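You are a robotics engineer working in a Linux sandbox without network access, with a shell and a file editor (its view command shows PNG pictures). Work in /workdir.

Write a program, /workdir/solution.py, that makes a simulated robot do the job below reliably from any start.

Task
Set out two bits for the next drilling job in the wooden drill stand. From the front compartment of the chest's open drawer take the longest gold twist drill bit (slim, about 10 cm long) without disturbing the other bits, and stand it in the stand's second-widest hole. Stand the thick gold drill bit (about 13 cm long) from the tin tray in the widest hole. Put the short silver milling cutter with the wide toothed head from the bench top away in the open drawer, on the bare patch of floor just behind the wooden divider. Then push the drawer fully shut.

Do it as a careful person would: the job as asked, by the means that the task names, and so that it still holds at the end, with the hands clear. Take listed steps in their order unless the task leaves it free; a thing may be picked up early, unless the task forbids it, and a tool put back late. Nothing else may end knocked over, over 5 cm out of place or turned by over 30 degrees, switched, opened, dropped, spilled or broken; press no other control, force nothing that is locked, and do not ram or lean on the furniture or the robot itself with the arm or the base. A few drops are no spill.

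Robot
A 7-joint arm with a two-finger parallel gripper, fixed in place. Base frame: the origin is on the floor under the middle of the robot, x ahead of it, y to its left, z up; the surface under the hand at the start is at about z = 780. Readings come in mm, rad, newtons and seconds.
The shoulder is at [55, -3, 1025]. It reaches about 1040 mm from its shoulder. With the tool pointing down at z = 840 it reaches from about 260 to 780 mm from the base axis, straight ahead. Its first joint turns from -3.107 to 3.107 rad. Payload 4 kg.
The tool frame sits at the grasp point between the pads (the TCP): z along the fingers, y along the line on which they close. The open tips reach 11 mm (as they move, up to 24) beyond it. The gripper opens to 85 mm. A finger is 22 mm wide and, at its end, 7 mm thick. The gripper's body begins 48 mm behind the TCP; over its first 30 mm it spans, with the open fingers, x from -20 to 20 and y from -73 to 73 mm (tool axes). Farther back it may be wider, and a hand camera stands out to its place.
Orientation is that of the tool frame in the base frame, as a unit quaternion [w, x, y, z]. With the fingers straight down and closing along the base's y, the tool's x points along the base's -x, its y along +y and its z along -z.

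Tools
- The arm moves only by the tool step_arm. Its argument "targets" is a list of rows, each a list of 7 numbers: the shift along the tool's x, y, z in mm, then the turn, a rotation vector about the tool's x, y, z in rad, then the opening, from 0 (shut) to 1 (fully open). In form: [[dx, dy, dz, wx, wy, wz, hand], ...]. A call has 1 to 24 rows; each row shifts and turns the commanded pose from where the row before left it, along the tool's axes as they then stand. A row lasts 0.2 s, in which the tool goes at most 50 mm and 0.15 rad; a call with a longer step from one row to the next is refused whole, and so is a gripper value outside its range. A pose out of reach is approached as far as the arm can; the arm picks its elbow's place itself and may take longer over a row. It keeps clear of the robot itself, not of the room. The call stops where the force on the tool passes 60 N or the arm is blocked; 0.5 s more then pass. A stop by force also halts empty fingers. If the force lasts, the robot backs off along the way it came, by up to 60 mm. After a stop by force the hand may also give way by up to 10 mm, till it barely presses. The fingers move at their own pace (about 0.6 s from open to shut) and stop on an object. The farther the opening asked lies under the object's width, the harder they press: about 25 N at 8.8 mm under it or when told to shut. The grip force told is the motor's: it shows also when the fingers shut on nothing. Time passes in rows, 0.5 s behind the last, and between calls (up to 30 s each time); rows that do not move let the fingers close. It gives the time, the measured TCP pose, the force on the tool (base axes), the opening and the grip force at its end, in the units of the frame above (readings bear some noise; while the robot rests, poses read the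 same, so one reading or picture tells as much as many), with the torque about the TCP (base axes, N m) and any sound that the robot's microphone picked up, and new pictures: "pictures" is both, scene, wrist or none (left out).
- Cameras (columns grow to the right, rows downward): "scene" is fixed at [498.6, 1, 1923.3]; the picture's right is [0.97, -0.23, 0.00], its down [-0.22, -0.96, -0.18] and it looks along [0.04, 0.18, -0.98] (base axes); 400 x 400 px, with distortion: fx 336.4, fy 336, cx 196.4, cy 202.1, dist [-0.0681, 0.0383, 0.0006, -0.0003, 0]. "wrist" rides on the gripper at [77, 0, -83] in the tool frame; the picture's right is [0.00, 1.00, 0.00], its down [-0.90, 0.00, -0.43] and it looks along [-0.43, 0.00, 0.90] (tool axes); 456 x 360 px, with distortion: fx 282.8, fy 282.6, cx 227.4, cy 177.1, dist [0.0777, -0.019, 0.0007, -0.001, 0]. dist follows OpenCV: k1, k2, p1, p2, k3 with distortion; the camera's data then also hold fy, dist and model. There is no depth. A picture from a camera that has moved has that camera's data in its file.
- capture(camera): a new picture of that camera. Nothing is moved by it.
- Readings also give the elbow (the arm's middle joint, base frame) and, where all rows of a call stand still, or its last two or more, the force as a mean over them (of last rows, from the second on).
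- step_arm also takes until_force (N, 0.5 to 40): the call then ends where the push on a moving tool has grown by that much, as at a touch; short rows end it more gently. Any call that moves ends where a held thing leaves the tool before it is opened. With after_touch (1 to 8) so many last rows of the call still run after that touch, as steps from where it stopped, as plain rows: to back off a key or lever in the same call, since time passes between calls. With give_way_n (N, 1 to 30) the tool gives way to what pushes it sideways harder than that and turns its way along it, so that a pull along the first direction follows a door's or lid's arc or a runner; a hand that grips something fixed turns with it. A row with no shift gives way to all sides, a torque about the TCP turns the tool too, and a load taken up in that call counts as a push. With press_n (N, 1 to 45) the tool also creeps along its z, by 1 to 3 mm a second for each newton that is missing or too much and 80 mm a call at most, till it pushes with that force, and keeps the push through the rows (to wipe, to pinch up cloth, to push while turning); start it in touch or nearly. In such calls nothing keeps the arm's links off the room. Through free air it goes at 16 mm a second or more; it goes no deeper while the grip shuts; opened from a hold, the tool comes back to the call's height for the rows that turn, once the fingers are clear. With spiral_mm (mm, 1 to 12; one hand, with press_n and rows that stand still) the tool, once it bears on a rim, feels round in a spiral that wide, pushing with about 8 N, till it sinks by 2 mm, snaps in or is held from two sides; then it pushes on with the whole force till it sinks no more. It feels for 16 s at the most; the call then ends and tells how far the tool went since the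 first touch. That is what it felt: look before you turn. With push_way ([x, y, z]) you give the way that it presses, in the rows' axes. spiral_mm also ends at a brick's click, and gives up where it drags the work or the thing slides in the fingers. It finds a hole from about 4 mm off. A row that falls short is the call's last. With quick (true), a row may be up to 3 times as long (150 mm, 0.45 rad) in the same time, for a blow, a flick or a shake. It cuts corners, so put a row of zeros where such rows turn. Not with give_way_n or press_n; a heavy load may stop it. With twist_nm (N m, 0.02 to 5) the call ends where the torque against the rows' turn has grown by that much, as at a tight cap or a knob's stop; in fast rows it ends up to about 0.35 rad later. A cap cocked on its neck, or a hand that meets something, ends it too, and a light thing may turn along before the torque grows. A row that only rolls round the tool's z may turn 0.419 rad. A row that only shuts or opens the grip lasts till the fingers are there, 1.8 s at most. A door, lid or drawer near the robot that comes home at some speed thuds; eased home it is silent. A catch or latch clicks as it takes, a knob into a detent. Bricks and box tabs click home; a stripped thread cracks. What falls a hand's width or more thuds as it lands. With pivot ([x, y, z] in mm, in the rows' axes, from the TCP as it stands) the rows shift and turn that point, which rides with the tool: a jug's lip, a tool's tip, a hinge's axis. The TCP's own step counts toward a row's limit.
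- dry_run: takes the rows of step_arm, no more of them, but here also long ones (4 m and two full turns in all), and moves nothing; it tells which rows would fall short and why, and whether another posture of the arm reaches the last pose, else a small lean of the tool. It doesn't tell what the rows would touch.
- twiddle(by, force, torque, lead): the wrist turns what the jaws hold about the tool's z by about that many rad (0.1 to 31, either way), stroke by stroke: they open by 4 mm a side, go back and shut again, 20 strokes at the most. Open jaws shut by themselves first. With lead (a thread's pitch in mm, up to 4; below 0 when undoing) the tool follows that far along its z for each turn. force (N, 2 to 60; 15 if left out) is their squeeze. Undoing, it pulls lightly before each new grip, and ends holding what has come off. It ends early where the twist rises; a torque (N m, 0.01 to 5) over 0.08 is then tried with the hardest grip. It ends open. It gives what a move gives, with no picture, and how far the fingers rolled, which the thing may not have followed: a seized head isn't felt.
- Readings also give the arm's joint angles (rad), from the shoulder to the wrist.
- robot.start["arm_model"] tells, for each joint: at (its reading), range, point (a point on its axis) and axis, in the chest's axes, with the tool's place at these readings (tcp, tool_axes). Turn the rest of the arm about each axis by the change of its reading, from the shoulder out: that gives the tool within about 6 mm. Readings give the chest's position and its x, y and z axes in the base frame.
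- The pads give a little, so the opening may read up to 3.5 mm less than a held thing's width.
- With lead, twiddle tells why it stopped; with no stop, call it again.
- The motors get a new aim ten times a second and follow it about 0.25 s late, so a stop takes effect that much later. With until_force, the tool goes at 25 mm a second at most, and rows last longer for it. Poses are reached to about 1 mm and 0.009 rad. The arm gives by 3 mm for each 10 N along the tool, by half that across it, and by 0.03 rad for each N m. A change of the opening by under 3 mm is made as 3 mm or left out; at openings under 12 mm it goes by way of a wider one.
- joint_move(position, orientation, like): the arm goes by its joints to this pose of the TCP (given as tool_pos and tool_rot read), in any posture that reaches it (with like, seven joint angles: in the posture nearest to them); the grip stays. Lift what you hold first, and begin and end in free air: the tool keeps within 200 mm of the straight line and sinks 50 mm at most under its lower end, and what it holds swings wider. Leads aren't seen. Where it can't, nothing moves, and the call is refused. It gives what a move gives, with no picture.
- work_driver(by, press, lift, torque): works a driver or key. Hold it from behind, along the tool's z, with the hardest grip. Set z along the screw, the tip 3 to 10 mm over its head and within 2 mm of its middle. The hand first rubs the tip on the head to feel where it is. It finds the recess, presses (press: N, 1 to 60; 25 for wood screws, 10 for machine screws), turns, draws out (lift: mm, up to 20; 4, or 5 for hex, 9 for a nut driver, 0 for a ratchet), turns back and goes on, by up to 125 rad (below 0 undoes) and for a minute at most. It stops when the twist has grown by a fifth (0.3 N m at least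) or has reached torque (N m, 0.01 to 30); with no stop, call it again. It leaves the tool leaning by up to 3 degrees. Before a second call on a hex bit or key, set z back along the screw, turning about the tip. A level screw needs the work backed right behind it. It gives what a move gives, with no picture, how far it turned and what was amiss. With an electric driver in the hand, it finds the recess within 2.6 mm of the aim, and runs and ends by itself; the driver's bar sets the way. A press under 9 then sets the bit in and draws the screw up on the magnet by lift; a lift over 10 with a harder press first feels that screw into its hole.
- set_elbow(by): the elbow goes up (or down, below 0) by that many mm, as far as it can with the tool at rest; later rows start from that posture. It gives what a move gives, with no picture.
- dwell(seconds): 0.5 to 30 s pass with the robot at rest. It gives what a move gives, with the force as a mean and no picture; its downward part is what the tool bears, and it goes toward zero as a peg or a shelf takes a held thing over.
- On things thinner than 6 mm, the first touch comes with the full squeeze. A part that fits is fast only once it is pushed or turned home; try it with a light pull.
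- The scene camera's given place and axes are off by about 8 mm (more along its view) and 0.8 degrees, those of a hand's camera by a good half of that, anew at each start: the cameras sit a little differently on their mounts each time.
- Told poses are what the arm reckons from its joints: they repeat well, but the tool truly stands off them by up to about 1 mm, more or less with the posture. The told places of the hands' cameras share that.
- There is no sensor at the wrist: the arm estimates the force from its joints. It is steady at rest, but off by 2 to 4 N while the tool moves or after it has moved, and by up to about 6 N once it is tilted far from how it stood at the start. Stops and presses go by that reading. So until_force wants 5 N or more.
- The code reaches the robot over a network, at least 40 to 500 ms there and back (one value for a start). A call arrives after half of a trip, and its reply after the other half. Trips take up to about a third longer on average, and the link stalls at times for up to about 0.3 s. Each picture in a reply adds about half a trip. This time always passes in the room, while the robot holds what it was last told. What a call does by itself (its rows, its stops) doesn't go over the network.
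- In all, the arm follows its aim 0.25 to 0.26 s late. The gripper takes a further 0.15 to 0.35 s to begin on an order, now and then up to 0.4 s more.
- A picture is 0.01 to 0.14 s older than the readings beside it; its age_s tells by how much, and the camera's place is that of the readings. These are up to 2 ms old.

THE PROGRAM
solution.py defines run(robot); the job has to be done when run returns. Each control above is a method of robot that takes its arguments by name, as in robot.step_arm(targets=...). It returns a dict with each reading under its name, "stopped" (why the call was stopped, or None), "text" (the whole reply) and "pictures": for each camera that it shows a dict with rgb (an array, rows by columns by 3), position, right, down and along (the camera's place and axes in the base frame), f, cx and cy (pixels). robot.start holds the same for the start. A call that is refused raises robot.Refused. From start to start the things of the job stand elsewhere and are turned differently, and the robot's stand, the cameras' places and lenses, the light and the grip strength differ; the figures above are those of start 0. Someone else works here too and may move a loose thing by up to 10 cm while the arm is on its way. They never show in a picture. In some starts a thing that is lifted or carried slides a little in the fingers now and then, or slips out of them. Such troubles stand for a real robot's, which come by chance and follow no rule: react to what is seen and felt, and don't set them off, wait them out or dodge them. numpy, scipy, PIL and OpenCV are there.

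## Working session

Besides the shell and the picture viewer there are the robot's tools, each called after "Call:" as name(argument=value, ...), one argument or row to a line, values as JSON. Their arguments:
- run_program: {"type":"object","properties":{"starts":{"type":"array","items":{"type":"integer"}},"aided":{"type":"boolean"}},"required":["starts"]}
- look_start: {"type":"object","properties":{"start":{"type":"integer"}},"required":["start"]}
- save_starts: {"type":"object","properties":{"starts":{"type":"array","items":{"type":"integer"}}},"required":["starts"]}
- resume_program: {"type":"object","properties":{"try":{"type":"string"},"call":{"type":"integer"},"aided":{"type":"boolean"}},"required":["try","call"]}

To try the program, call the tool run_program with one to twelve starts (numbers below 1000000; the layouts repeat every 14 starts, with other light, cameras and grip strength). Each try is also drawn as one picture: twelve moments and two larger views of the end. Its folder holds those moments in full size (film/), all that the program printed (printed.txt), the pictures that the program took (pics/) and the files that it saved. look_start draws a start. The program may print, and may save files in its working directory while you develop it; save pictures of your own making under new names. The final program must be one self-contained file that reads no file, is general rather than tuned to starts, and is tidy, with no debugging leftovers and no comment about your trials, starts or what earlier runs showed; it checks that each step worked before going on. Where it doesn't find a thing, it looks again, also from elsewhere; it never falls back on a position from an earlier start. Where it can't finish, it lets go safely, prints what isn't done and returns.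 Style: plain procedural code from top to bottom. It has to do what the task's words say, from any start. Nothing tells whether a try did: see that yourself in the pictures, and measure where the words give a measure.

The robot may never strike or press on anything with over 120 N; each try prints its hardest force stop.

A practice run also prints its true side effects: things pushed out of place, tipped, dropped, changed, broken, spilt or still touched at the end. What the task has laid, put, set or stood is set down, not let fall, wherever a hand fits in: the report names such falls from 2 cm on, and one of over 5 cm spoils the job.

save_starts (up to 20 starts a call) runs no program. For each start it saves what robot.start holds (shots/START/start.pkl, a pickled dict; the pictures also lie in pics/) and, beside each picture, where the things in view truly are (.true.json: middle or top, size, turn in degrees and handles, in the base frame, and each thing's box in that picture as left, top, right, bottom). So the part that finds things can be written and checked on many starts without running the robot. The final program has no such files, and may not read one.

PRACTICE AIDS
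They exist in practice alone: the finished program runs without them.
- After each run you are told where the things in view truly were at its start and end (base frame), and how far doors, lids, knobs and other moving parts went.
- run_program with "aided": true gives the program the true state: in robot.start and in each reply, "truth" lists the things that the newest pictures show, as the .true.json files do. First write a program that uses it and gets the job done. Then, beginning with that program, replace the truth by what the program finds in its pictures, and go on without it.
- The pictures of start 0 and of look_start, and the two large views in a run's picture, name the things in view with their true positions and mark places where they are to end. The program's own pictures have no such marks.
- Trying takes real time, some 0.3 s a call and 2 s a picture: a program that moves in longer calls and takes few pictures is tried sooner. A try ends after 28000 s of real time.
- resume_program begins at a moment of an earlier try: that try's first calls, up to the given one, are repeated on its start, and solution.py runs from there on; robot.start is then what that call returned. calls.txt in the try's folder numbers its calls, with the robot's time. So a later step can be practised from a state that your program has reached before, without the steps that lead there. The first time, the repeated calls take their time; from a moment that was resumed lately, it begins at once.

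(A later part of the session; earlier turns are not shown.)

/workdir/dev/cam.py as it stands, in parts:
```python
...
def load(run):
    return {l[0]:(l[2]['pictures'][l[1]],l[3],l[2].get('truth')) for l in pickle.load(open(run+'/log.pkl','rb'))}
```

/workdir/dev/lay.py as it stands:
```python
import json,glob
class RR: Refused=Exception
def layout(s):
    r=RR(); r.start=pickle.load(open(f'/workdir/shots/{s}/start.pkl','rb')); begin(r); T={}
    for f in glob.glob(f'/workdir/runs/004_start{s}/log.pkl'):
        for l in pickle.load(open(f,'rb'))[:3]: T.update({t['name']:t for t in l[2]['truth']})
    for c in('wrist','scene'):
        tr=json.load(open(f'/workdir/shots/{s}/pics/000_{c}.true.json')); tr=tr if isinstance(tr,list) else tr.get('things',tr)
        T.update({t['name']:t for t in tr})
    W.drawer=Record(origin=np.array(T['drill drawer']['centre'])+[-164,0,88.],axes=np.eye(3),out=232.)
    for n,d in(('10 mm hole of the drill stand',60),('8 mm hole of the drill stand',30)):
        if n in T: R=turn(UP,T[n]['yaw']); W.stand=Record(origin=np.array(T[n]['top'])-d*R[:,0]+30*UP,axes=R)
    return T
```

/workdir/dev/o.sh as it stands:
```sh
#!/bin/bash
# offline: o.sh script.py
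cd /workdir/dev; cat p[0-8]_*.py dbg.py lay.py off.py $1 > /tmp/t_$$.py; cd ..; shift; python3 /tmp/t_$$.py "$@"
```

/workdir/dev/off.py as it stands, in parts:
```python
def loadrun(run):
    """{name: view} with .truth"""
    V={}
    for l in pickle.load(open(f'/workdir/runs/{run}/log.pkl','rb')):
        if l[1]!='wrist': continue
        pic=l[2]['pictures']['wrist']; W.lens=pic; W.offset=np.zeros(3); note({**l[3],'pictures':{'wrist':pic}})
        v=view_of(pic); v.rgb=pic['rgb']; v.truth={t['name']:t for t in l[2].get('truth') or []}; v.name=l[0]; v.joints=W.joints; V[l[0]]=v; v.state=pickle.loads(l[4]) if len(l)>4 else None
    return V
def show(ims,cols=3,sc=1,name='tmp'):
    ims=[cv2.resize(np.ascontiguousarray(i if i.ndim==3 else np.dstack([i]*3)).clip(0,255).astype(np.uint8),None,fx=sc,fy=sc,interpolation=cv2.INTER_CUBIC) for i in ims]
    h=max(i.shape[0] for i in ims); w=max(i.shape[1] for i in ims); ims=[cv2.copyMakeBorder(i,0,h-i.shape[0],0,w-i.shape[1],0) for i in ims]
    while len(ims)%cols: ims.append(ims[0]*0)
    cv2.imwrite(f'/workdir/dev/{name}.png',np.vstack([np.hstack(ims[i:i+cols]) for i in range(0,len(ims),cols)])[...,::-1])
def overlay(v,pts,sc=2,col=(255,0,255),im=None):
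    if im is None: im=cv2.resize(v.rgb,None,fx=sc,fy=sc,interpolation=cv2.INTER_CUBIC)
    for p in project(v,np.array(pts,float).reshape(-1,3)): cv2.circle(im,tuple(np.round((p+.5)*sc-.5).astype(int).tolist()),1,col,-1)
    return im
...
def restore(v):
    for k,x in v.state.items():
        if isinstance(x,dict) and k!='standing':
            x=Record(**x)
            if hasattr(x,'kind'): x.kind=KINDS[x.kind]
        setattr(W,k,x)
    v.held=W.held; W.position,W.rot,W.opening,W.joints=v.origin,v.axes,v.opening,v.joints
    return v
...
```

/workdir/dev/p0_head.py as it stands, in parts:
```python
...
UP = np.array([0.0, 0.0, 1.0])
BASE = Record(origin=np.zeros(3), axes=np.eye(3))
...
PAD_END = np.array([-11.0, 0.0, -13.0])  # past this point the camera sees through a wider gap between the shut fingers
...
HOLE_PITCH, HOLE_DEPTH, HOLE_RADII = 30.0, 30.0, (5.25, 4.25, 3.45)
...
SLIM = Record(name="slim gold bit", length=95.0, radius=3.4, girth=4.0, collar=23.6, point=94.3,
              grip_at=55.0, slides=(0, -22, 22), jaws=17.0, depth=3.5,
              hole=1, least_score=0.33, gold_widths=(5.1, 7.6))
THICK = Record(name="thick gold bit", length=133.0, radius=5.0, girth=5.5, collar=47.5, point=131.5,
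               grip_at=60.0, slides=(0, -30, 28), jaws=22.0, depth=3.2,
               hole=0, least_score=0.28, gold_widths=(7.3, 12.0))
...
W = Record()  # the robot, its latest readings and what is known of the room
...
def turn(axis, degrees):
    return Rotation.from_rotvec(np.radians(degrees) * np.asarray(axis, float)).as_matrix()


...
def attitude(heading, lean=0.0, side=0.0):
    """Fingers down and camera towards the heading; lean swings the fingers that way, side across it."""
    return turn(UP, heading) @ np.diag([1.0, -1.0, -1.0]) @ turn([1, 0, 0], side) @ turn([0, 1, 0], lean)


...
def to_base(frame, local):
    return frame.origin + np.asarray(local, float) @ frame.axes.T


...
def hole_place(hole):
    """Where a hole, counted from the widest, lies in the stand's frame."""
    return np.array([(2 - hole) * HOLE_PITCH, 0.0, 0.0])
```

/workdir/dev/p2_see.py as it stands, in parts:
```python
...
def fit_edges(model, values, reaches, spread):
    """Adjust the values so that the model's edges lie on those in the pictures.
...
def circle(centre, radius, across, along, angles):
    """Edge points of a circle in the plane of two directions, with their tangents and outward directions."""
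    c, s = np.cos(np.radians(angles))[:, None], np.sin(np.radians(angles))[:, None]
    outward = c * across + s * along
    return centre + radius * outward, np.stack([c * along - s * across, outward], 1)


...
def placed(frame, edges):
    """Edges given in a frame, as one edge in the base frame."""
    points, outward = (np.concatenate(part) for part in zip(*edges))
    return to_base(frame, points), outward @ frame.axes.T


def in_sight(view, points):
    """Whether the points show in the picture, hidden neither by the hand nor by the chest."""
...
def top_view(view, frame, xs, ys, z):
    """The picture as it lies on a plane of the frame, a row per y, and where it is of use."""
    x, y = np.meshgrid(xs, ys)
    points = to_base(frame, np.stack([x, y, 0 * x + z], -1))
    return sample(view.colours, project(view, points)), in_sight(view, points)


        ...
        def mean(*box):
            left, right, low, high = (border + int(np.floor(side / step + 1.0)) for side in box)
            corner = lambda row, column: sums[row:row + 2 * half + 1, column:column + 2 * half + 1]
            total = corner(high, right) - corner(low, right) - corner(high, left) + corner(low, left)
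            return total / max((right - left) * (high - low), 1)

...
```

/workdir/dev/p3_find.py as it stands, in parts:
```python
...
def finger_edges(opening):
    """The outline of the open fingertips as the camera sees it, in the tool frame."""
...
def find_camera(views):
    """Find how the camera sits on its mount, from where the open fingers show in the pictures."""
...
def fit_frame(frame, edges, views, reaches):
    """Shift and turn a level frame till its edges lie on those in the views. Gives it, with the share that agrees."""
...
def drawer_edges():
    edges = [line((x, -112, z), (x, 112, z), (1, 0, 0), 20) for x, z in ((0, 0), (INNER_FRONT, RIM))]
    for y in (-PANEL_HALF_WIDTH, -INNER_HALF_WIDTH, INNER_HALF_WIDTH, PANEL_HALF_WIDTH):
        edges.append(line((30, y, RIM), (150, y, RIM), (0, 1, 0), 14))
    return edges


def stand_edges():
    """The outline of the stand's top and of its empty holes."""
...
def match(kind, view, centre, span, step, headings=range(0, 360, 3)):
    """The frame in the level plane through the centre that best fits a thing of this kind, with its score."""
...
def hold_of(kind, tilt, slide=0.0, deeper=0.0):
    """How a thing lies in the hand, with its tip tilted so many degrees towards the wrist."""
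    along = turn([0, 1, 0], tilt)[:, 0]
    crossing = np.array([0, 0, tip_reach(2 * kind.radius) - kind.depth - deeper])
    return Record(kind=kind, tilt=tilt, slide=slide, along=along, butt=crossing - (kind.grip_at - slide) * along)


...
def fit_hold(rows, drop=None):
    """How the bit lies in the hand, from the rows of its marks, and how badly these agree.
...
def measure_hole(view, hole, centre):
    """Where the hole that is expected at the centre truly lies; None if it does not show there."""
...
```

```bash
cd /workdir; grep -E "drawer|hold|butt|failed|hole|grip" runs/047_start7034/debug.txt | head -50 | cut -c1-170; echo ----; grep -E "hold|butt|failed|hole|stand|entered|depth" runs/047_start4211/debug.txt | head -70 | cut -c1-150
```

```text
   22 drawer 0.25 [ 473.3   149.32 1139.  ] 0.82 [ -0.95   2.25 -12.73   0.01   0.12   0.19]
   30 drawer [ 474.01  149.41 1139.  ] 0.04 230.5
   51 grip [ 0.65 -0.43  0.14] 6.9
   61 hold [263.5 142.5] [ 8.55  0.21 -0.01] [ 0.02 -0.01 -0.01  0.03] 8.49
   68 hole [ 0.3  -2.54] 5.11 0.17
   70 hole [ 0.15 -5.33] 4.29 0.25
   72 hole [ 3.04 -0.24] 4.26 1.0
   74 butt -1.75 5.37 0.0 0.0
   78 hold [263.5  142.5  287.68] [8.98 3.29 1.66] [-1.28 -2.65 -0.12  2.38  1.36] 8.49
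   78 hold [263.5  142.47 287.68] [8.97 3.3  1.66] [-1.29 -2.64 -0.12  2.37  1.36] 8.49
A try failed because the bit has shifted in the fingers.
   86 hold [263.5 142.5] [ 8.56  0.21 -0.  ] [ 0.01 -0.01 -0.01  0.02] 8.49
   92 hole [ 1.87 -3.67] 4.17 1.0
   94 butt -1.75 5.38 0.0 0.0
   98 hold [263.5  142.5  287.67] [8.97 3.37 1.71] [-1.31 -2.72 -0.13  2.44  1.4 ] 8.49
   98 hold [263.5  142.48 287.67] [8.97 3.37 1.71] [-1.31 -2.72 -0.13  2.44  1.4 ] 8.49
A try failed because the bit has shifted in the fingers.
  163 grip [0.59 0.11 2.82] 6.9
  183 hold [258.5 136.5] [10.2   3.46  0.03] [-0.09  0.07  0.04 -0.15] 10.49
  190 hole [ 1.92 -3.21] 4.12 0.38
  192 hole [ 0.67 -5.85] 3.68 0.21
  194 hole [ 2.64 -0.3 ] 4.22 1.0
  196 butt -0.5 4.98 0.0 0.0
  200 hold [257.5 136.5 282.4] [10.56  5.29  0.92] [-0.31 -1.52 -0.13  1.31  0.74] 10.49
  200 hold [257.5  136.64 282.4 ] [10.59  5.28  0.94] [-0.3  -1.56 -0.14  1.34  0.76] 10.49
  203 hole [ 1.38 -0.25] 3.35 0.67
  205 hole [-0.86 -2.81] 4.17 0.96
  250 grip [ 0.14 -0.76  1.76] 9.9
  268 hold [237.5  56.5] [10.78  1.31 -0.16] [ 0.41 -0.23 -0.23  0.34] 10.08
  276 hole [ 1.57 -2.41] 5.06 0.58
  278 hole [ 1.23 -4.34] 4.33 0.58
  280 hole [2.29 0.36] 5.02 0.92
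  282 butt 2.5 5.81 0.0 0.0
  286 hold [236.5   70.5  292.84] [12.23  2.36  2.79] [ 2.48 -8.   -1.01  3.99  4.38] 10.08
  286 hold [236.5   56.03 292.84] [10.04  3.37  1.23] [ 0.41 -3.66 -0.32  1.76  2.06] 10.08
A try failed because the bit has shifted in the fingers.
  295 hold [236.5  56.5] [11.62  1.63 -0.24] [ 0.61 -0.34 -0.34  0.57] 10.08
  301 hole [ 1.62 -2.35] 5.08 0.71
  304 butt 3.5 6.13 0.0 0.0
  307 hold [236.5   70.5  292.81] [12.3   2.59  3.  ] [ 2.44 -8.35 -1.05  4.29  4.63] 10.08
  307 hold [236.5   55.82 292.81] [10.05  3.62  1.4 ] [ 0.31 -3.97 -0.34  1.99  2.28] 10.08
A try failed because the bit has shifted in the fingers.
  376 grip [ 0.59 -0.12  0.16] 9.9
  393 hold [238.5  56.5] [10.41  1.1  -0.04] [ 0.09 -0.05 -0.05  0.07] 10.26
  400 hole [ 1.89 -2.02] 5.13 0.58
  402 hole [ 1.67 -4.56] 4.37 0.62
  404 hole [1.97 0.51] 5.19 1.0
  406 butt 1.75 6.13 0.0 0.0
  410 hold [237.5   69.5  293.52] [11.84  2.61  3.02] [ 1.83 -8.13 -0.97  4.32  4.61] 10.26
  410 hold [237.5   56.39 293.52] [9.85 3.52 1.61] [-0.06 -4.17 -0.34  2.31  2.49] 10.26
----
   32 stand 0.72 [426.52 401.43 820.  ] -90.1 1.0
   67 hold [284.5 176.5] [17.44  1.98 -0.04] [ 0.14 -0.08 -0.06  1.66] 11.51
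   67 stand 0.58 [428.01 402.51 820.  ] -90.4 0.88
   67 standing -20 15.0 12 [ 1.42  0.76  0.    1.71  1.23  1.45 -2.48]
   75 hole [ 1.73 -4.88] 4.07 0.67
   77 butt 2.25 3.2 1.71 1.28
   81 hold [282.5  176.5  305.11] [16.74  3.79  1.05] [ 1.86 -1.89 -0.45  1.5   0.63] 11.51
   81 hold [282.5  176.33 305.11] [16.71  3.8   1.02] [ 1.84 -1.85 -0.44  1.46  0.61] 11.51
   84 hole [ 0.32 -0.51] 4.22 0.96
   90 entered [-0.58 -1.28 -2.27] [ 1.42  2.81 -6.81] None
   93 depth 0.0 30.29 [-2.9  3.5  2.7]
   99 stands 20 1.0
  145 hold [274.5  79.5] [ 7.97 -0.38  0.28] [-0.57  0.33  0.4  -0.72] 9.52
  145 stand 0.42 [428.99 405.3  820.  ] -90.0 0.87
  145 standing 0 -15.0 8 [ 1.44  0.7   0.    2.19 -1.48 -1.39  0.25]
  164 hole [-1.22 -2.22] 5.36 0.17
  166 hole [-1.08 -4.67] 5.29 0.17
  168 hole [ 1.9  -1.64] 3.84 0.42
A try failed because the hole is not where it was expected.
  184 hold [277.5  82.5] [ 6.  -1.9  0.3] [-0.62  0.38  0.43 -1.13] 9.52
  184 stand 0.41 [429.15 405.5  820.  ] -90.0 0.85
  184 standing 5 -15.0 10 [ 1.44  0.73  0.    2.29 -1.36 -1.44  0.12]
  200 hole [-0.41 -1.39] 5.14 0.17
  202 hole [-1.   -4.44] 5.33 0.12
  204 hole [ 1.96 -1.65] 3.93 0.5
A try failed because the hole is not where it was expected.
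  240 stand 0.58 [428.51 399.46 820.  ] -89.9 0.94
  240 stands 20 0.0
  288 hold [273.5  82.5] [ 9.38 -0.66  0.07] [-0.15  0.08  0.11 -0.17] 9.73
  288 stand 0.42 [429.16 405.2  820.  ] -90.0 0.87
  288 standing 0 -15.0 8 [ 1.44  0.69  0.    2.19 -1.49 -1.38  0.26]
  307 hole [ 2.3  -4.14] 4.11 0.46
  309 hole [2.03 0.12] 5.28 0.0
  311 hole [ 2.   -2.16] 5.72 0.33
A try failed because the hole is not where it was expected.
  327 hold [274.5  81.5] [ 8.53 -0.74  0.2 ] [-0.42  0.24  0.29 -0.5 ] 9.73
  327 stand 0.42 [429.09 405.38 820.  ] -90.0 0.85
  327 standing 0 -15.0 8 [ 1.44  0.7   0.    2.19 -1.49 -1.38  0.25]
  345 hole [0.84 2.39] 5.3 0.12
  348 hole [1.69 0.  ] 5.44 0.0
  350 hole [ 2.02 -1.5 ] 3.89 0.29
A try failed because the hole is not where it was expected.
  387 stand 0.65 [428.38 399.11 820.  ] -90.1 0.81
  387 stands 20 0.0
  435 hold [266.5  80.5] [15.47  2.69 -0.11] [ 0.24 -0.11 -0.16  1.67] 9.4
  435 stand 0.41 [428.75 405.16 820.  ] -90.0 0.87
  435 standing 0 -15.0 8 [ 1.42  0.61  0.    2.18 -1.53 -1.27  0.37]
  455 hole [ 2.63 -4.63] 4.0 0.42
  457 hole [2.22 0.7 ] 5.4 0.0
  459 hole [ 3.47 -2.91] 5.26 1.0
  461 butt 2.5 3.31 0.0 0.0
  465 hold [265.5   82.5  314.19] [14.63  1.36 -0.93] [ 1.28  0.33  0.01 -1.33 -0.5 ] 9.4
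  465 hold [265.5   80.29 314.19] [14.35  1.5  -1.17] [ 0.96  0.87  0.09 -1.67 -0.78] 9.4
  468 hole [0.07 0.18] 5.24 1.0
  475 entered [0.37 2.36 0.54] [ 0.1  -2.69 -6.73] None
  477 depth 0.0 29.98 [-5.3  2.8  4.4]
  484 stands 20 1.0
```

```bash
cd /workdir; head -48 runs/047_start308/debug.txt | cut -c1-190; python3 - <<'E'
import pickle
for r in ('7034','4211','308'):
    print(r,[l[0] for l in pickle.load(open(f'/workdir/runs/047_start{r}/log.pkl','rb'))][:36])
E
```

```text
   26 drawer 0.32 [ 471.38  199.83 1139.  ] 0.98 [-3.78 -5.57 11.25  0.06 -0.01 -0.08]
   34 drawer [ 471.57  200.19 1139.  ] -0.01 232.0
   34 stand 0.66 [392.32 443.5  820.  ] -77.3 1.0
   34 patch 167.0 -83.0 13.0 41.0 0.26
   34 recognise slim gold bit 0.67 [ 554.3   261.05 1015.  ]
   34    gold 7.0 87.0
   34    shank [(0.67, 2.12), (0.53, 0.98)]
   36 plan {'slide': 0, 'about': 0, 'lean': -10, 'side': 10, 'shift': array([ -0., -30.,   0.]), 'unlean': 10, 'cost': np.float64(5.600046254970309)} 13 [ 0.38  0.5   0.    0.7  -0.08  1.78 
   41 recognise slim gold bit 0.59 [ 553.3   314.05 1015.  ]
   41    gold 5.5 73.0
   41    shank [(0.59, 0.31), (0.59, 0.49)]
A grip failed because the hand has no room at the slim gold bit.
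   46 plan {'slide': -22, 'about': 0, 'lean': -7, 'side': 10, 'shift': array([0., 0., 0.]), 'unlean': 10, 'cost': np.float64(6.2)} 12 [ 0.42  0.55  0.    0.62 -0.02  1.79 -1.17]
   49 recognise slim gold bit 0.64 [ 553.49  263.13 1015.  ]
   49    gold 6.25 90.0
   49    shank [(0.64, 1.42), (0.53, 1.28)]
   57 fit 2 [ 0.48  0.03 -1.18  0.85 -0.35  4.07] 0.65
   60 last look 0.72 [-3.    0.    0.02] -0.0
   60 fit 1 [ 0.03  0.31  0.   -0.63  0.    3.65] 0.6
   63 touched [0.45 0.49 6.46]
   65 grip [0.45 0.39 7.56] 0.0
A grip failed because the fingers missed the slim gold bit.
   70 plan {'slide': 22, 'about': 0, 'lean': -16, 'side': 5, 'shift': array([ -0., -30.,   0.]), 'unlean': 20, 'cost': np.float64(5.200046254970308)} 9 [ 0.48  0.54  0.    0.63  0.04  1.86 -
   74 recognise slim gold bit 0.7 [ 550.7  261.2 1015. ]
   74    gold 6.25 95.0
   74    shank [(0.7, 2.03), (0.43, 1.25)]
   82 fit 2 [-0.53  0.66 -2.53 -0.5   3.54  4.03] 0.69
   85 last look 0.85 [-3.59 -0.   -0.22] -0.0
   85 fit 1 [ 0.25 -0.2  -0.   -0.18 -0.    3.42] 0.57
   88 touched [ 0.4  -0.13  1.28]
   91 grip [ 0.3  -0.03  2.28] 6.6
  100 aside 338.0 -113.81 80.02
  100 lay {'slide': 22, 'about': 0, 'lean': np.float64(-12.457599758948895), 'side': 0, 'shift': array([0., 0., 0.]), 'unlean': 0, 'cost': np.float64(0.0)} 20 [-0.33  0.21  0.    1.92  0.07 
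  107 laid [-0.04  0.85  2.07]
  120 stand 0.67 [392.95 444.06 820.  ] -77.2 0.95
  120 stands 20 0.0
  129 recognise slim gold bit 0.57 [ 359.51 -113.92  785.4 ]
  129    gold 6.25 69.0
  129    shank [(0.57, 0.03), (0.5, 1.49)]
  131 plan {'slide': 0, 'about': 0, 'lean': -10, 'side': 0, 'shift': array([0., 0., 0.]), 'unlean': 0, 'cost': np.float64(0.0)} 20 [-0.32  0.22  0.    1.89  0.07  1.2   0.34]
  136 recognise slim gold bit 0.65 [ 338.22 -114.1   785.4 ]
  136    gold 5.75 70.0
  136    shank [(0.65, 1.76), (0.63, 0.04)]
  144 fit 2 [-0.5   0.2  -2.29 -0.2   1.33  3.47] 0.75
  147 last look 0.74 [-3.    0.   -0.07] -0.0
  147 fit 1 [ 0.75  0.19 -0.    0.56 -0.    3.51] 0.72
  150 touched [-0.21 -0.02  2.11]
  152 grip [ 0.09 -0.12  3.41] 6.6
7034 ['00_bench_view', '01_bench_view', '02_bench_view', '03_drawer_view', '04_drawer_view', '05_come_over', '06_side_views', '07_side_views', '08_last_look', '09_stand_view', '10_hover', '11_hover', '12_hover', '13_hover', '14_stand_view', '15_hover', '16_hover', '17_low_view', '18_stand_view', '19_low_view', '20_come_over', '21_side_views', '22_side_views', '23_last_look', '24_stand_view', '25_hover', '26_hover', '27_hover', '28_hover', '29_hover', '30_hover', '31_stand_bit', '32_come_over', '33_side_views', '34_side_views', '35_last_look']
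4211 ['00_bench_view', '01_bench_view', '02_bench_view', '03_drawer_view', '04_drawer_view', '05_come_over', '06_side_views', '07_side_views', '08_last_look', '09_stand_view', '10_hover', '11_hover', '12_hover', '13_stand_bit', '14_come_over', '15_side_views', '16_side_views', '17_last_look', '18_stand_view', '19_hover', '20_hover', '21_hover', '22_stand_view', '23_hover', '24_hover', '25_hover', '26_low_view', '27_stand_view', '28_low_view', '29_come_over', '30_side_views', '31_side_views', '32_last_look', '33_stand_view', '34_hover', '35_hover']
308 ['00_bench_view', '01_bench_view', '02_bench_view', '03_drawer_view', '04_drawer_view', '05_come_over', '06_come_over', '07_side_views', '08_side_views', '09_last_look', '10_come_over', '11_side_views', '12_side_views', '13_last_look', '14_low_view', '15_stand_view', '16_low_view', '17_come_over', '18_side_views', '19_side_views', '20_last_look', '21_stand_view', '22_hover', '23_hover', '24_hover', '25_stand_bit', '26_come_over', '27_side_views', '28_side_views', '29_last_look', '30_stand_view', '31_hover', '32_hover', '33_hover', '34_stand_bit', '35_low_view']
```

```bash
cd /workdir; cat > dev/t36.py <<'E'
V=loadrun('047_start4211'); ims=[]
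for n in ('10_hover','12_hover','19_hover','20_hover','21_hover','23_hover','34_hover','35_hover'):
    v=restore(V[n]); k=W.held.kind
    pts,_=circle(to_base(W.stand,hole_place(k.hole)),HOLE_RADII[k.hole],BASE.axes[0],BASE.axes[1],np.arange(0,360,20))
    im=overlay(v,pts,4); ims.append(im[275*4:,160*4:245*4])
show(ims,4)
E
dev/o.sh t36.py
```

```text
(no output)
```

View /workdir/dev/tmp.png

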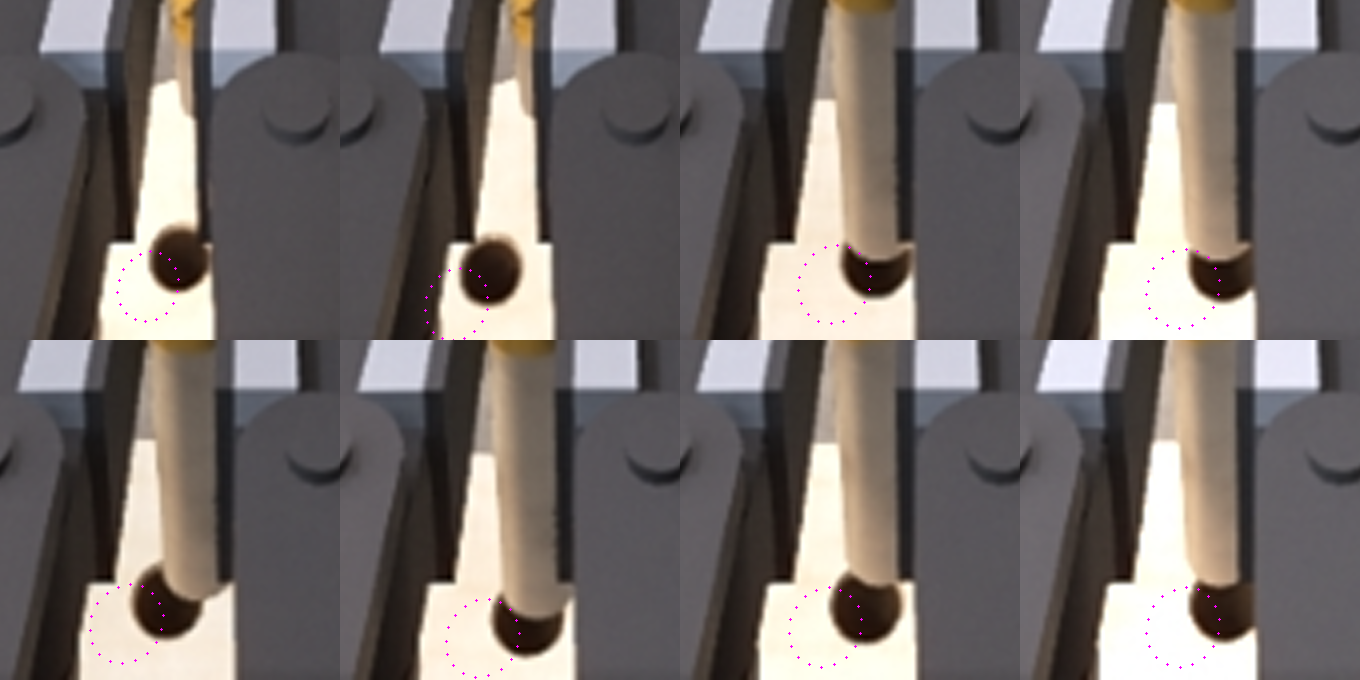

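```bash
cd /workdir; cat > dev/t37.py <<'E'
V=loadrun('047_start7034'); vs=[V[n] for n in list(V)[:3]]; find_camera(vs); print(W.mount)
f=Record(rgb=np.mean([v.rgb for v in vs],0).astype(np.uint8),origin=BASE.origin,axes=BASE.axes)
im=overlay(f,finger_edges(vs[0].opening)[0],4); ims=[im[200*4:320*4,70*4:165*4],im[200*4:320*4,280*4:375*4]]
for n in ('13_hover','36_stand_view','40_hover'):
    v=restore(V[n]); h=W.held; k=h.kind; facing=np.cross(h.along,[0,-1,0])
    pts=[h.butt+u*h.along+o*facing+(0,y,0) for u,o in((k.collar,k.radius),(k.point,0),(0,k.radius-1)) for y in (-2,0,2)]+[PAD_END+(0,y,0) for y in (-4,4)]
    ims.append(overlay(v,to_base(v,pts),2)[60:660,300:600])
show(ims,5)
V=loadrun('047_start308'); ims=[]
for n in ('04_drawer_view','05_come_over','06_come_over'):
    v=restore(V[n]); ims.append(overlay(v,[(553.3,314,1015),(556,261,1015)],2)[:560,150:830])
show(ims,2,name='tmp2')
E
dev/o.sh t37.py
```

```text
[ -0.95   2.25 -12.73   0.01   0.12   0.19]
```

View /workdir/dev/tmp.png

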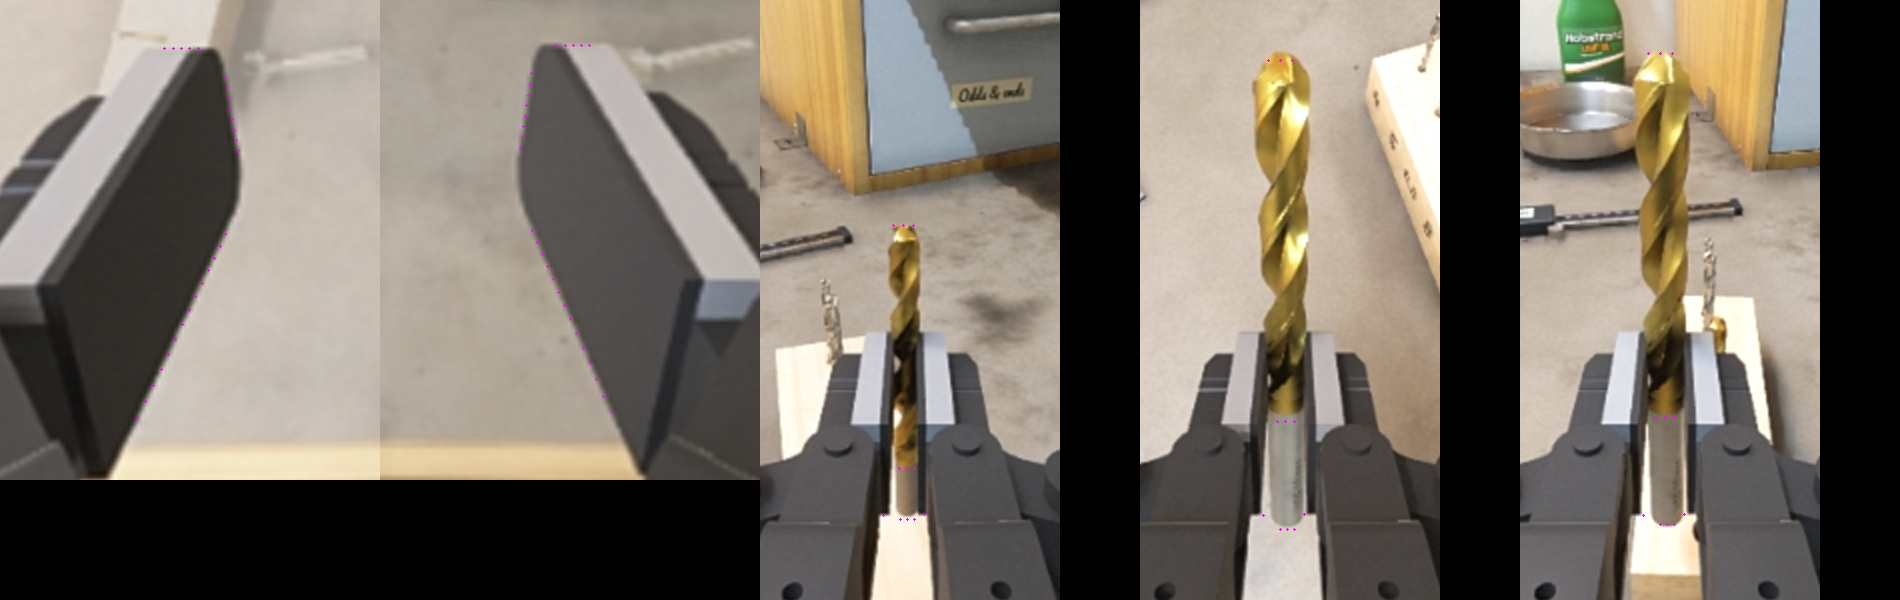

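View /workdir/dev/tmp2.png

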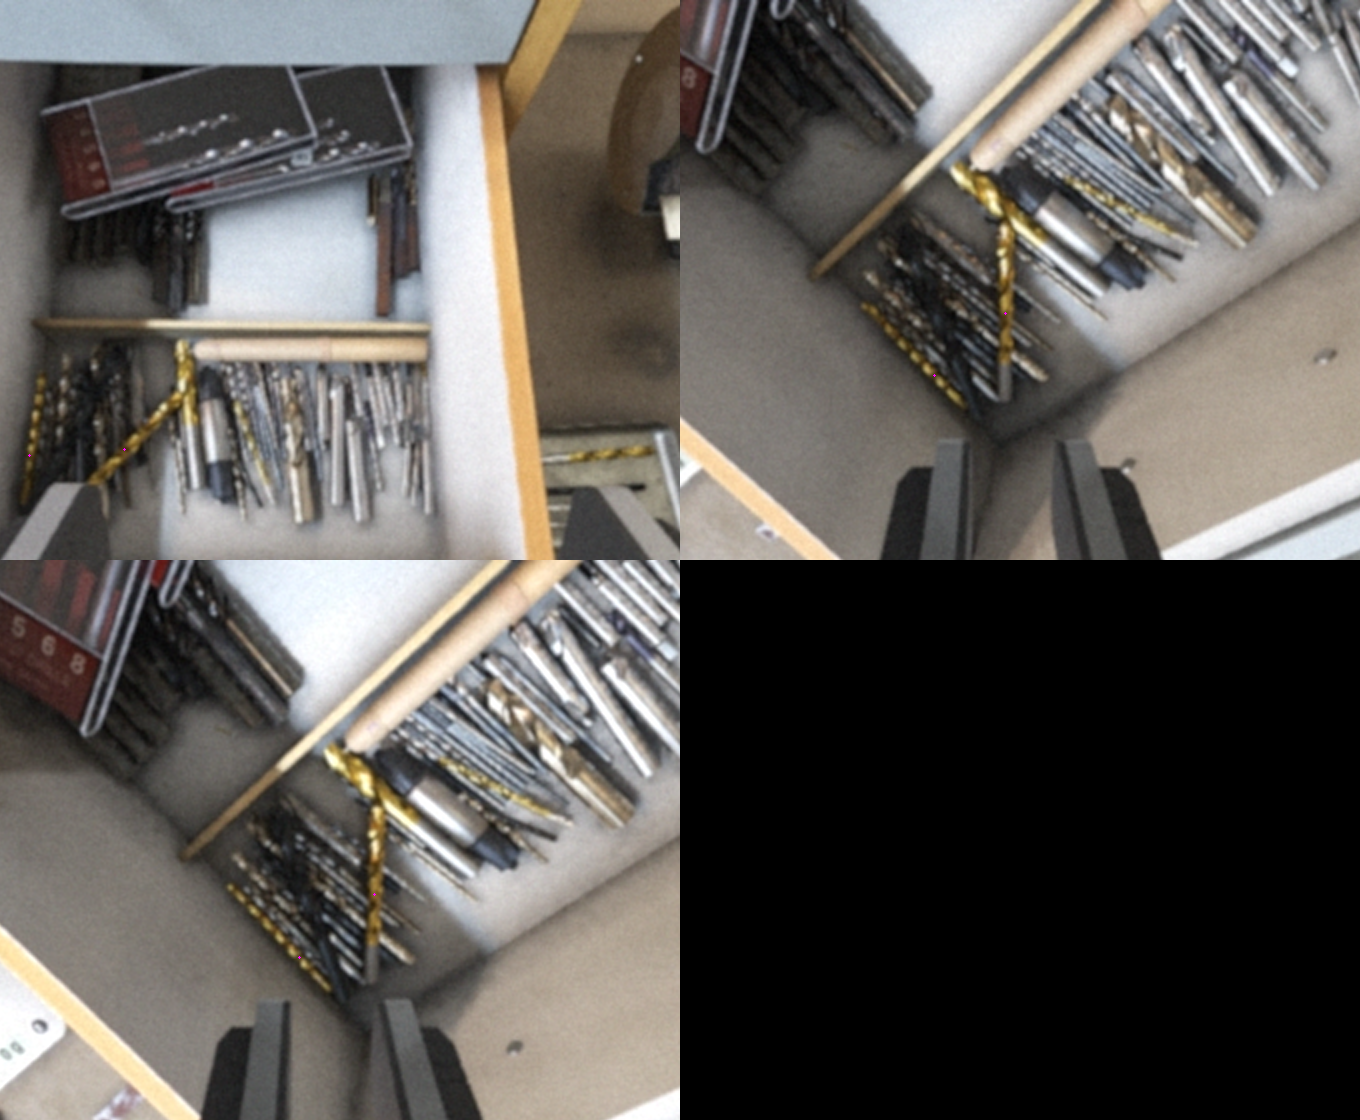

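```bash
cd /workdir
cat > dev/t38.py <<'E'
import re,os
DEBUG=lambda *a: None
def joint(vs,frames,spread_rot=0.7):
    """frames: list of (frame, edges, views)"""
    fingers = Record(colours=np.mean([view.colours for view in vs[:3]], 0), origin=BASE.origin, axes=BASE.axes)
    fp,fo=finger_edges(vs[0].opening)
    shown=[[(v,in_sight(v,placed(f,e)[0]+UP)) for v in views] for f,e,views in frames]
    def moved(f,values): return Record(origin=f.origin+[values[0],values[1],0],axes=turn(UP,values[2])@f.axes)
    def model(values):
        W.mount=values[:6]; out=[(fingers,fp,fo,1)]
        for i,(f,e,_) in enumerate(frames):
            p,o=placed(moved(f,values[6+3*i:]),e); out+=[(v,p[s],o[s],0) for v,s in shown[i] if s.any()]
        return out
    values,share=fit_edges(model,np.r_[W.mount,np.zeros(3*len(frames))],(5,3,2,1.5),np.r_[5,5,5,[spread_rot]*3,[8,8,4]*len(frames)])
    W.mount=values[:6]; return values,share
def evaluate(V,run):
    """hole offsets and touch residuals"""
    names=list(V); mount=W.mount.copy(); out=[]
    lines=[l for l in open(f'runs/{run}/debug.txt') if ' hold [' in l]
    felt=[[np.array(x.split(),float) for x in re.findall(r'\[([^\]]*)\]',l)] for l in lines]; felt=[f for f in felt if len(f[0])==3][1::2]
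    for kind in (SLIM,THICK):
        idx=[i for i,n in enumerate(names) if 'stand_view' in n and V[n].state['held'] and V[n].state['held']['kind']==kind.name and i+1<len(names) and 'hover' in names[i+1]]
        if not idx: continue
        i=idx[0]; hv=restore(V[names[i+1]]); stand=W.stand; restore(V[names[i]]); W.mount=mount
        st,share=fit_frame(stand,stand_edges(),[V[names[i]]],(4,2,1.5)); restore(hv); W.mount=mount
        c=to_base(st,hole_place(kind.hole)); r=HOLE_RADII[kind.hole]
        g=np.arange(-9,9.1,.25); col,_=top_view(hv,Record(origin=c,axes=BASE.axes),g,g,0.); 
        best=None
        for dx,dy in itertools.product((0,-3,3,-5.5,5.5),repeat=2):
            h=measure_hole(hv,kind.hole,c+(dx,dy,0))
            if h is not None: best=h; break
        out.append('%s hole %s'%(kind.name[:4],None if best is None else (best-c)[:2].round(1)))
    for rows,x,res in felt[:2]:
        kind=SLIM if rows[1]>110 else THICK
        W.rot=attitude(0,90-x[0]); drop=-(W.rot@hold_of(kind,*x).butt)[2]-0.3*res[-1]
        W.held=hold_of(kind,x[0]); W.gripped_tilt=x[0]; W.mount=mount
        h,mis=fit_hold(rows,drop); out.append('mis %.1f'%mis)
    return ' '.join(out)
if __name__=='__main__':
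  for d in sorted(glob.glob('runs/047_*')+glob.glob('runs/036_*')):
    run=d[5:]; V=loadrun(run); vs=list(V.values())[:5]; later=list(V.values())[5]
    restore(later); W.held=None; m0=W.mount.copy(); drawer,stand=W.drawer,W.stand
    print(run,m0,evaluate(V,run))
    restore(later); W.held=None
    val,sh=joint(vs,[(drawer,drawer_edges(),vs)]); print('   drawer     ',val[:6],round(sh,2),evaluate(V,run))
    restore(later); W.held=None
    val,sh=joint(vs,[(drawer,drawer_edges(),vs),(stand,stand_edges(),[vs[2],[v for n,v in V.items() if 'stand_view' in n][0]])]); print('   +stand     ',val[:6],round(sh,2),evaluate(V,run))
E
time dev/o.sh t38.py
```

```text
036_start208 [-2.4  -6.58  3.25  0.09  0.08  0.13] slim hole [ 0.5 -1. ] thic hole [-0.2 -0.8] mis 0.8 mis 1.3
   drawer      [-2.35 -6.89  3.47 -0.01  0.22  0.09] 0.85 slim hole [ 0.8 -0.8] thic hole [ 0.2 -0.7] mis 0.8 mis 1.4
   +stand      [-2.33 -6.82  3.44 -0.01  0.18  0.1 ] 0.89 slim hole [ 0.8 -0.9] thic hole [ 0.2 -0.8] mis 0.8 mis 1.4
036_start209 [-3.52 -0.25  0.06  0.09  0.09  0.12] slim hole [-0.   0.5] thic hole [0.4 0.4] mis 0.6 mis 0.9
   drawer      [-3.5  -0.42  0.15  0.06  0.18  0.16] 0.86 slim hole [-0.  1.] thic hole [0.5 0.8] mis 0.6 mis 1.0
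   +stand      [-3.59 -0.49  0.13  0.11  0.22  0.15] 0.9 slim hole [-0.1  1. ] thic hole [0.4 0.9] mis 0.6 mis 1.0
036_start210 [ 2.59 -2.35  1.67  0.05  0.09  0.21] slim hole [-1.5  1. ] thic hole [-2.1 -0.2] mis 1.1 mis 3.8
   drawer      [ 3.57 -2.31  2.94 -0.75  0.03  0.13] 0.77 slim hole [ 0.4 -0.6] thic hole [0.1 0.3] mis 1.4 mis 3.3
   +stand      [ 2.89 -2.68  4.24 -0.22  0.12  0.01] 0.8 slim hole [-0.  -0.7] thic hole [0.1 0.2] mis 0.6 mis 5.2
036_start211 [-3.28 -1.77 -6.09 -0.07  0.36  0.07] slim hole [-1.2 -0.6] thic hole [-1.4 -1.2] mis 1.0 mis 1.1
   drawer      [-2.45 -2.06 -5.2  -0.69  0.49  0.03] 0.86 slim hole [0.8 0.6] thic hole [ 0.6 -0.1] mis 0.7 mis 0.9
   +stand      [-2.57 -2.28 -5.26 -0.61  0.57 -0.  ] 0.91 slim hole [0.7 0.7] thic hole [ 0.6 -0. ] mis 0.7 mis 0.9
036_start212 [ 1.27 -1.21 -2.2   0.03 -0.04 -0.28] slim hole [-1.1  0.3] thic hole [-0.7 -0.6] mis 0.9 mis 1.3
   drawer      [ 1.77 -1.37 -1.46 -0.4   0.02 -0.31] 0.83 slim hole [-0.1 -0.2] thic hole [0.1 0.6] mis 1.1 mis 1.1
   +stand      [ 1.67 -1.42 -1.43 -0.34  0.05 -0.31] 0.88 slim hole [-0.1 -0.1] thic hole [0.1 0.7] mis 1.0 mis 1.2
036_start213 [-1.14 -5.11  3.08  0.01  0.14 -0.08] slim hole [-0.2 -1.1] thic hole [ 0.1 -1.1] mis 0.4 mis 1.1
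   drawer      [-0.73 -5.86  3.74 -0.39  0.46 -0.21] 0.62 slim hole [ 0.5 -0.7] thic hole [0.4 0.7] mis 0.6 mis 1.1
   +stand      [-0.99 -5.88  3.63 -0.19  0.5  -0.14] 0.73 slim hole [ 0.3 -0.1] thic hole [0.  0.4] mis 0.4 mis 1.2
036_start216 [ 3.77  3.61  0.4   0.02 -0.01 -0.2 ] slim hole [-0.5  0.4] thic hole [-0.4  0.7] mis 0.1 mis 3.2
   drawer      [ 4.43  3.8   1.46 -0.54 -0.15 -0.28] 0.82 slim hole [ 0.3 -1.2] thic hole [ 0.2 -0.8] mis 0.3 mis 3.0
   +stand      [ 4.24  3.87  1.42 -0.43 -0.18 -0.28] 0.86 slim hole [ 0.1 -1.2] thic hole [ 0.  -0.8] mis 0.2 mis 3.0
036_start220 [-1.01  3.76  0.48 -0.01 -0.01 -0.53] slim hole [-0.7  0.3] thic hole [-0.5  0.4] mis 1.4 mis 1.6
   drawer      [-0.37  3.46  1.2  -0.51  0.09 -0.61] 0.86 slim hole [ 0.3 -0.6] thic hole [ 0.4 -0.8] mis 1.3 mis 1.3
   +stand      [-0.66  3.65  1.22 -0.33  0.   -0.59] 0.9 slim hole [ 0.  -0.6] thic hole [ 0.1 -0.6] mis 1.4 mis 1.5
047_start308 [-3.78 -5.57 11.25  0.06 -0.01 -0.08] slim hole [0.4 0.2] thic hole [0.9 1.2] mis 2.7 mis 4.0
   drawer      [-3.91 -5.46 11.09  0.15 -0.06 -0.09] 0.8 slim hole [0.1 0.1] thic hole [0.7 1. ] mis 2.7 mis 4.0
   +stand      [-3.95 -5.43 11.08  0.18 -0.08 -0.09] 0.85 slim hole [0.1 0.1] thic hole [0.7 0.9] mis 2.7 mis 4.0
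047_start4202 [ 4.15  5.22 -4.2   0.15 -0.01 -0.01] slim hole [-0.4  0.1] thic hole [ 0.  -0.1] mis 0.2 mis 0.5
   drawer      [ 4.65  4.84 -3.75 -0.2   0.18  0.03] 0.63 slim hole [0.7 0.1] thic hole [0.9 0.2] mis 0.2 mis 0.6
   +stand      [ 4.41  5.06 -3.87 -0.05  0.11  0.08] 0.65 slim hole [0.4 0.2] thic hole [0.7 0.2] mis 0.2 mis 0.6
047_start4211 [4.01 9.2  3.43 0.01 0.1  0.13] slim hole [ 1.7 -4.9] thic hole [ 3.2 -5.9] mis 3.1 mis 2.3
   drawer      [ 3.14  7.47  2.32  0.74  0.76 -0.19] 0.77 slim hole [-0.7 -8. ] thic hole [ 0.8 -8.6] mis 2.8 mis 2.8
   +stand      [ 3.55  7.98  2.34  0.65  0.56 -0.2 ] 0.82 slim hole [-0.8 -1.8] thic hole [ 0.7 -2.8] mis 2.7 mis 3.0
047_start7002 [  4.41  -2.07 -10.19   0.02  -0.04  -0.07] slim hole [-0.1 -0.3] thic hole [0.5 0.8] mis 1.4 mis 1.7
   drawer      [  4.16  -1.7  -10.72   0.25  -0.16   0.04] 0.82 slim hole [-0.6 -0. ] thic hole [-0.2 -0.1] mis 1.5 mis 1.5
   +stand      [  4.31  -1.68 -10.67   0.16  -0.17   0.04] 0.87 slim hole [-0.4 -0.1] thic hole [-0.1  0.1] mis 1.5 mis 1.6
047_start7021 [-3.47 -6.89  3.13 -0.01  0.06  0.26] slim hole [-0.8  1.1] thic hole [-0.9  1.4] mis 1.3 mis 1.3
   drawer      [-2.51 -6.69  4.38 -0.8  -0.03  0.27] 0.88 slim hole [ 0.9 -1.2] thic hole [ 0.8 -1. ] mis 1.6 mis 1.4
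   +stand      [-2.67 -6.58  4.38 -0.71 -0.08  0.28] 0.9 slim hole [ 0.8 -1.2] thic hole [ 0.7 -1. ] mis 1.6 mis 1.4
047_start7034 [ -0.95   2.25 -12.73   0.01   0.12   0.19] slim hole None thic hole None mis 4.0 mis 4.1
   drawer      [ -2.2    1.06 -14.19   0.89   0.56  -0.04] 0.76 slim hole None thic hole None mis 3.6 mis 3.7
   +stand      [ -0.62   2.24 -17.17  -0.21   0.06   0.05] 0.83 slim hole None thic hole [-0.5 -2.1] mis 7.1 mis 7.2
047_start7061 [ 0.54  1.24 10.64  0.02  0.04 -0.18] slim hole [-1.3 -0.2] thic hole [-0.7 -0.4] mis 0.4 mis 1.9
   drawer      [ 0.93  0.48 11.12 -0.33  0.37 -0.28] 0.84 slim hole [-0.4  1.1] thic hole [-0.   0.2] mis 0.6 mis 1.6
   +stand      [ 0.98  0.53 11.17 -0.37  0.34 -0.28] 0.89 slim hole [-0.3  1.1] thic hole [0.1 0.1] mis 0.6 mis 1.6
047_start7068 [ 2.5   7.76 -1.08 -0.01  0.12 -0.03] slim hole [-0.  -1.4] thic hole [-0.5 -1.2] mis 0.3 mis 0.9
   drawer      [ 2.97  6.57 -0.62 -0.36  0.58 -0.24] 0.82 slim hole [ 0.6 -0.6] thic hole [ 0.3 -0.9] mis 0.2 mis 0.8
   +stand      [ 2.82  6.59 -0.6  -0.29  0.57 -0.23] 0.85 slim hole [ 0.5 -0.7] thic hole [ 0.2 -0.9] mis 0.2 mis 0.8
real	0m14.170s
user	0m13.936s
sys	0m0.412s
```

```bash
cd /workdir; cat > /tmp/q.py <<'E'
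import re,glob,numpy as np
for d in sorted(glob.glob('runs/047_*')+glob.glob('runs/036_*')+glob.glob('runs/032_*')):
    L=open(d+'/debug.txt').read().split('\n'); prev=None; ds=[]; laid=[]; out=None; rad=[]
    for l in L:
        if ' hold [' in l:
            f=[np.array(x.split(),float) for x in re.findall(r'\[([^\]]*)\]',l)]
            if len(f[0])==2: prev=f[1][1]; n=0
            else:
                n+=1
                if n==2: ds.append(round(f[1][1]-prev,1))
        if ' laid [' in l: laid.append(float(re.findall(r'\[([^\]]*)\]',l)[0].split()[2]))
        m=re.match(r'\s*\d+ drawer \[.*\] \S+ (\S+)$',l)
        if m: out=m.group(1)
        m=re.match(r'\s*\d+ hole \[.*\] (\S+) (\S+)$',l)
        if m and float(m.group(2))>.9: r=float(m.group(1)); rad.append(r/(4.25 if r<4.7 else 5.25))
    print(d[5:],'slide change',[float(x) for x in ds[:6]],'laid',laid[:6],'out',out,'radius %.3f'%np.mean(rad))
E
python3 /tmp/q.py
```

```text
032_start200 slide change [0.0, -0.2] laid [0.88] out 233.5 radius 1.017
032_start201 slide change [0.3, -0.5] laid [-0.16] out 233.5 radius 0.991
032_start202 slide change [1.0] laid [0.26] out 233.5 radius 1.013
032_start203 slide change [0.3, -0.6] laid [0.46] out 236.0 radius 0.993
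032_start204 slide change [-1.1, -0.6] laid [0.09] out 235.5 radius 1.033
032_start205 slide change [1.2, -0.9] laid [0.12] out 234.0 radius 0.987
032_start206 slide change [0.7] laid [1.4] out 234.5 radius 1.011
032_start207 slide change [-0.9, 0.6] laid [1.07] out 233.5 radius 1.018
036_start208 slide change [-0.6, 0.1] laid [1.61] out 234.5 radius 0.994
036_start209 slide change [0.6, -0.1] laid [-0.42] out 234.5 radius 1.019
036_start210 slide change [0.5, -3.1] laid [2.04] out 236.5 radius 1.006
036_start211 slide change [-0.6, -0.7] laid [-0.14] out 235.5 radius 1.023
036_start212 slide change [0.7, -0.7] laid [1.72] out 235.0 radius 0.996
036_start213 slide change [0.2, -0.4] laid [1.49] out 245.5 radius 1.014
036_start216 slide change [0.4, -2.4] laid [2.89] out 235.5 radius 0.998
036_start220 slide change [1.2, -1.0] laid [0.93] out 235.0 radius 1.042
047_start308 slide change [-2.2, -2.0] laid [2.07, 0.2] out 232.0 radius 0.992
047_start4202 slide change [0.2, -0.2] laid [1.43] out 233.5 radius 0.968
047_start4211 slide change [1.8, -1.2] laid [-2.73, 5.36, -0.58] out 229.5 radius 0.998
047_start7002 slide change [0.2, 0.4] laid [1.24] out 233.0 radius 1.014
047_start7021 slide change [1.0, -0.4] laid [0.1] out 235.0 radius 0.994
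047_start7034 slide change [3.1, 3.2, 1.8, 2.1, 2.0, 2.4] laid [-2.35, -3.23, -3.85, -2.75, -3.79, -3.07] out 230.5 radius 0.985
047_start7061 slide change [0.5, -1.2] laid [-0.64] out 234.5 radius 0.986
047_start7068 slide change [-0.3, -0.4] laid [2.07] out 234.5 radius 1.022
```

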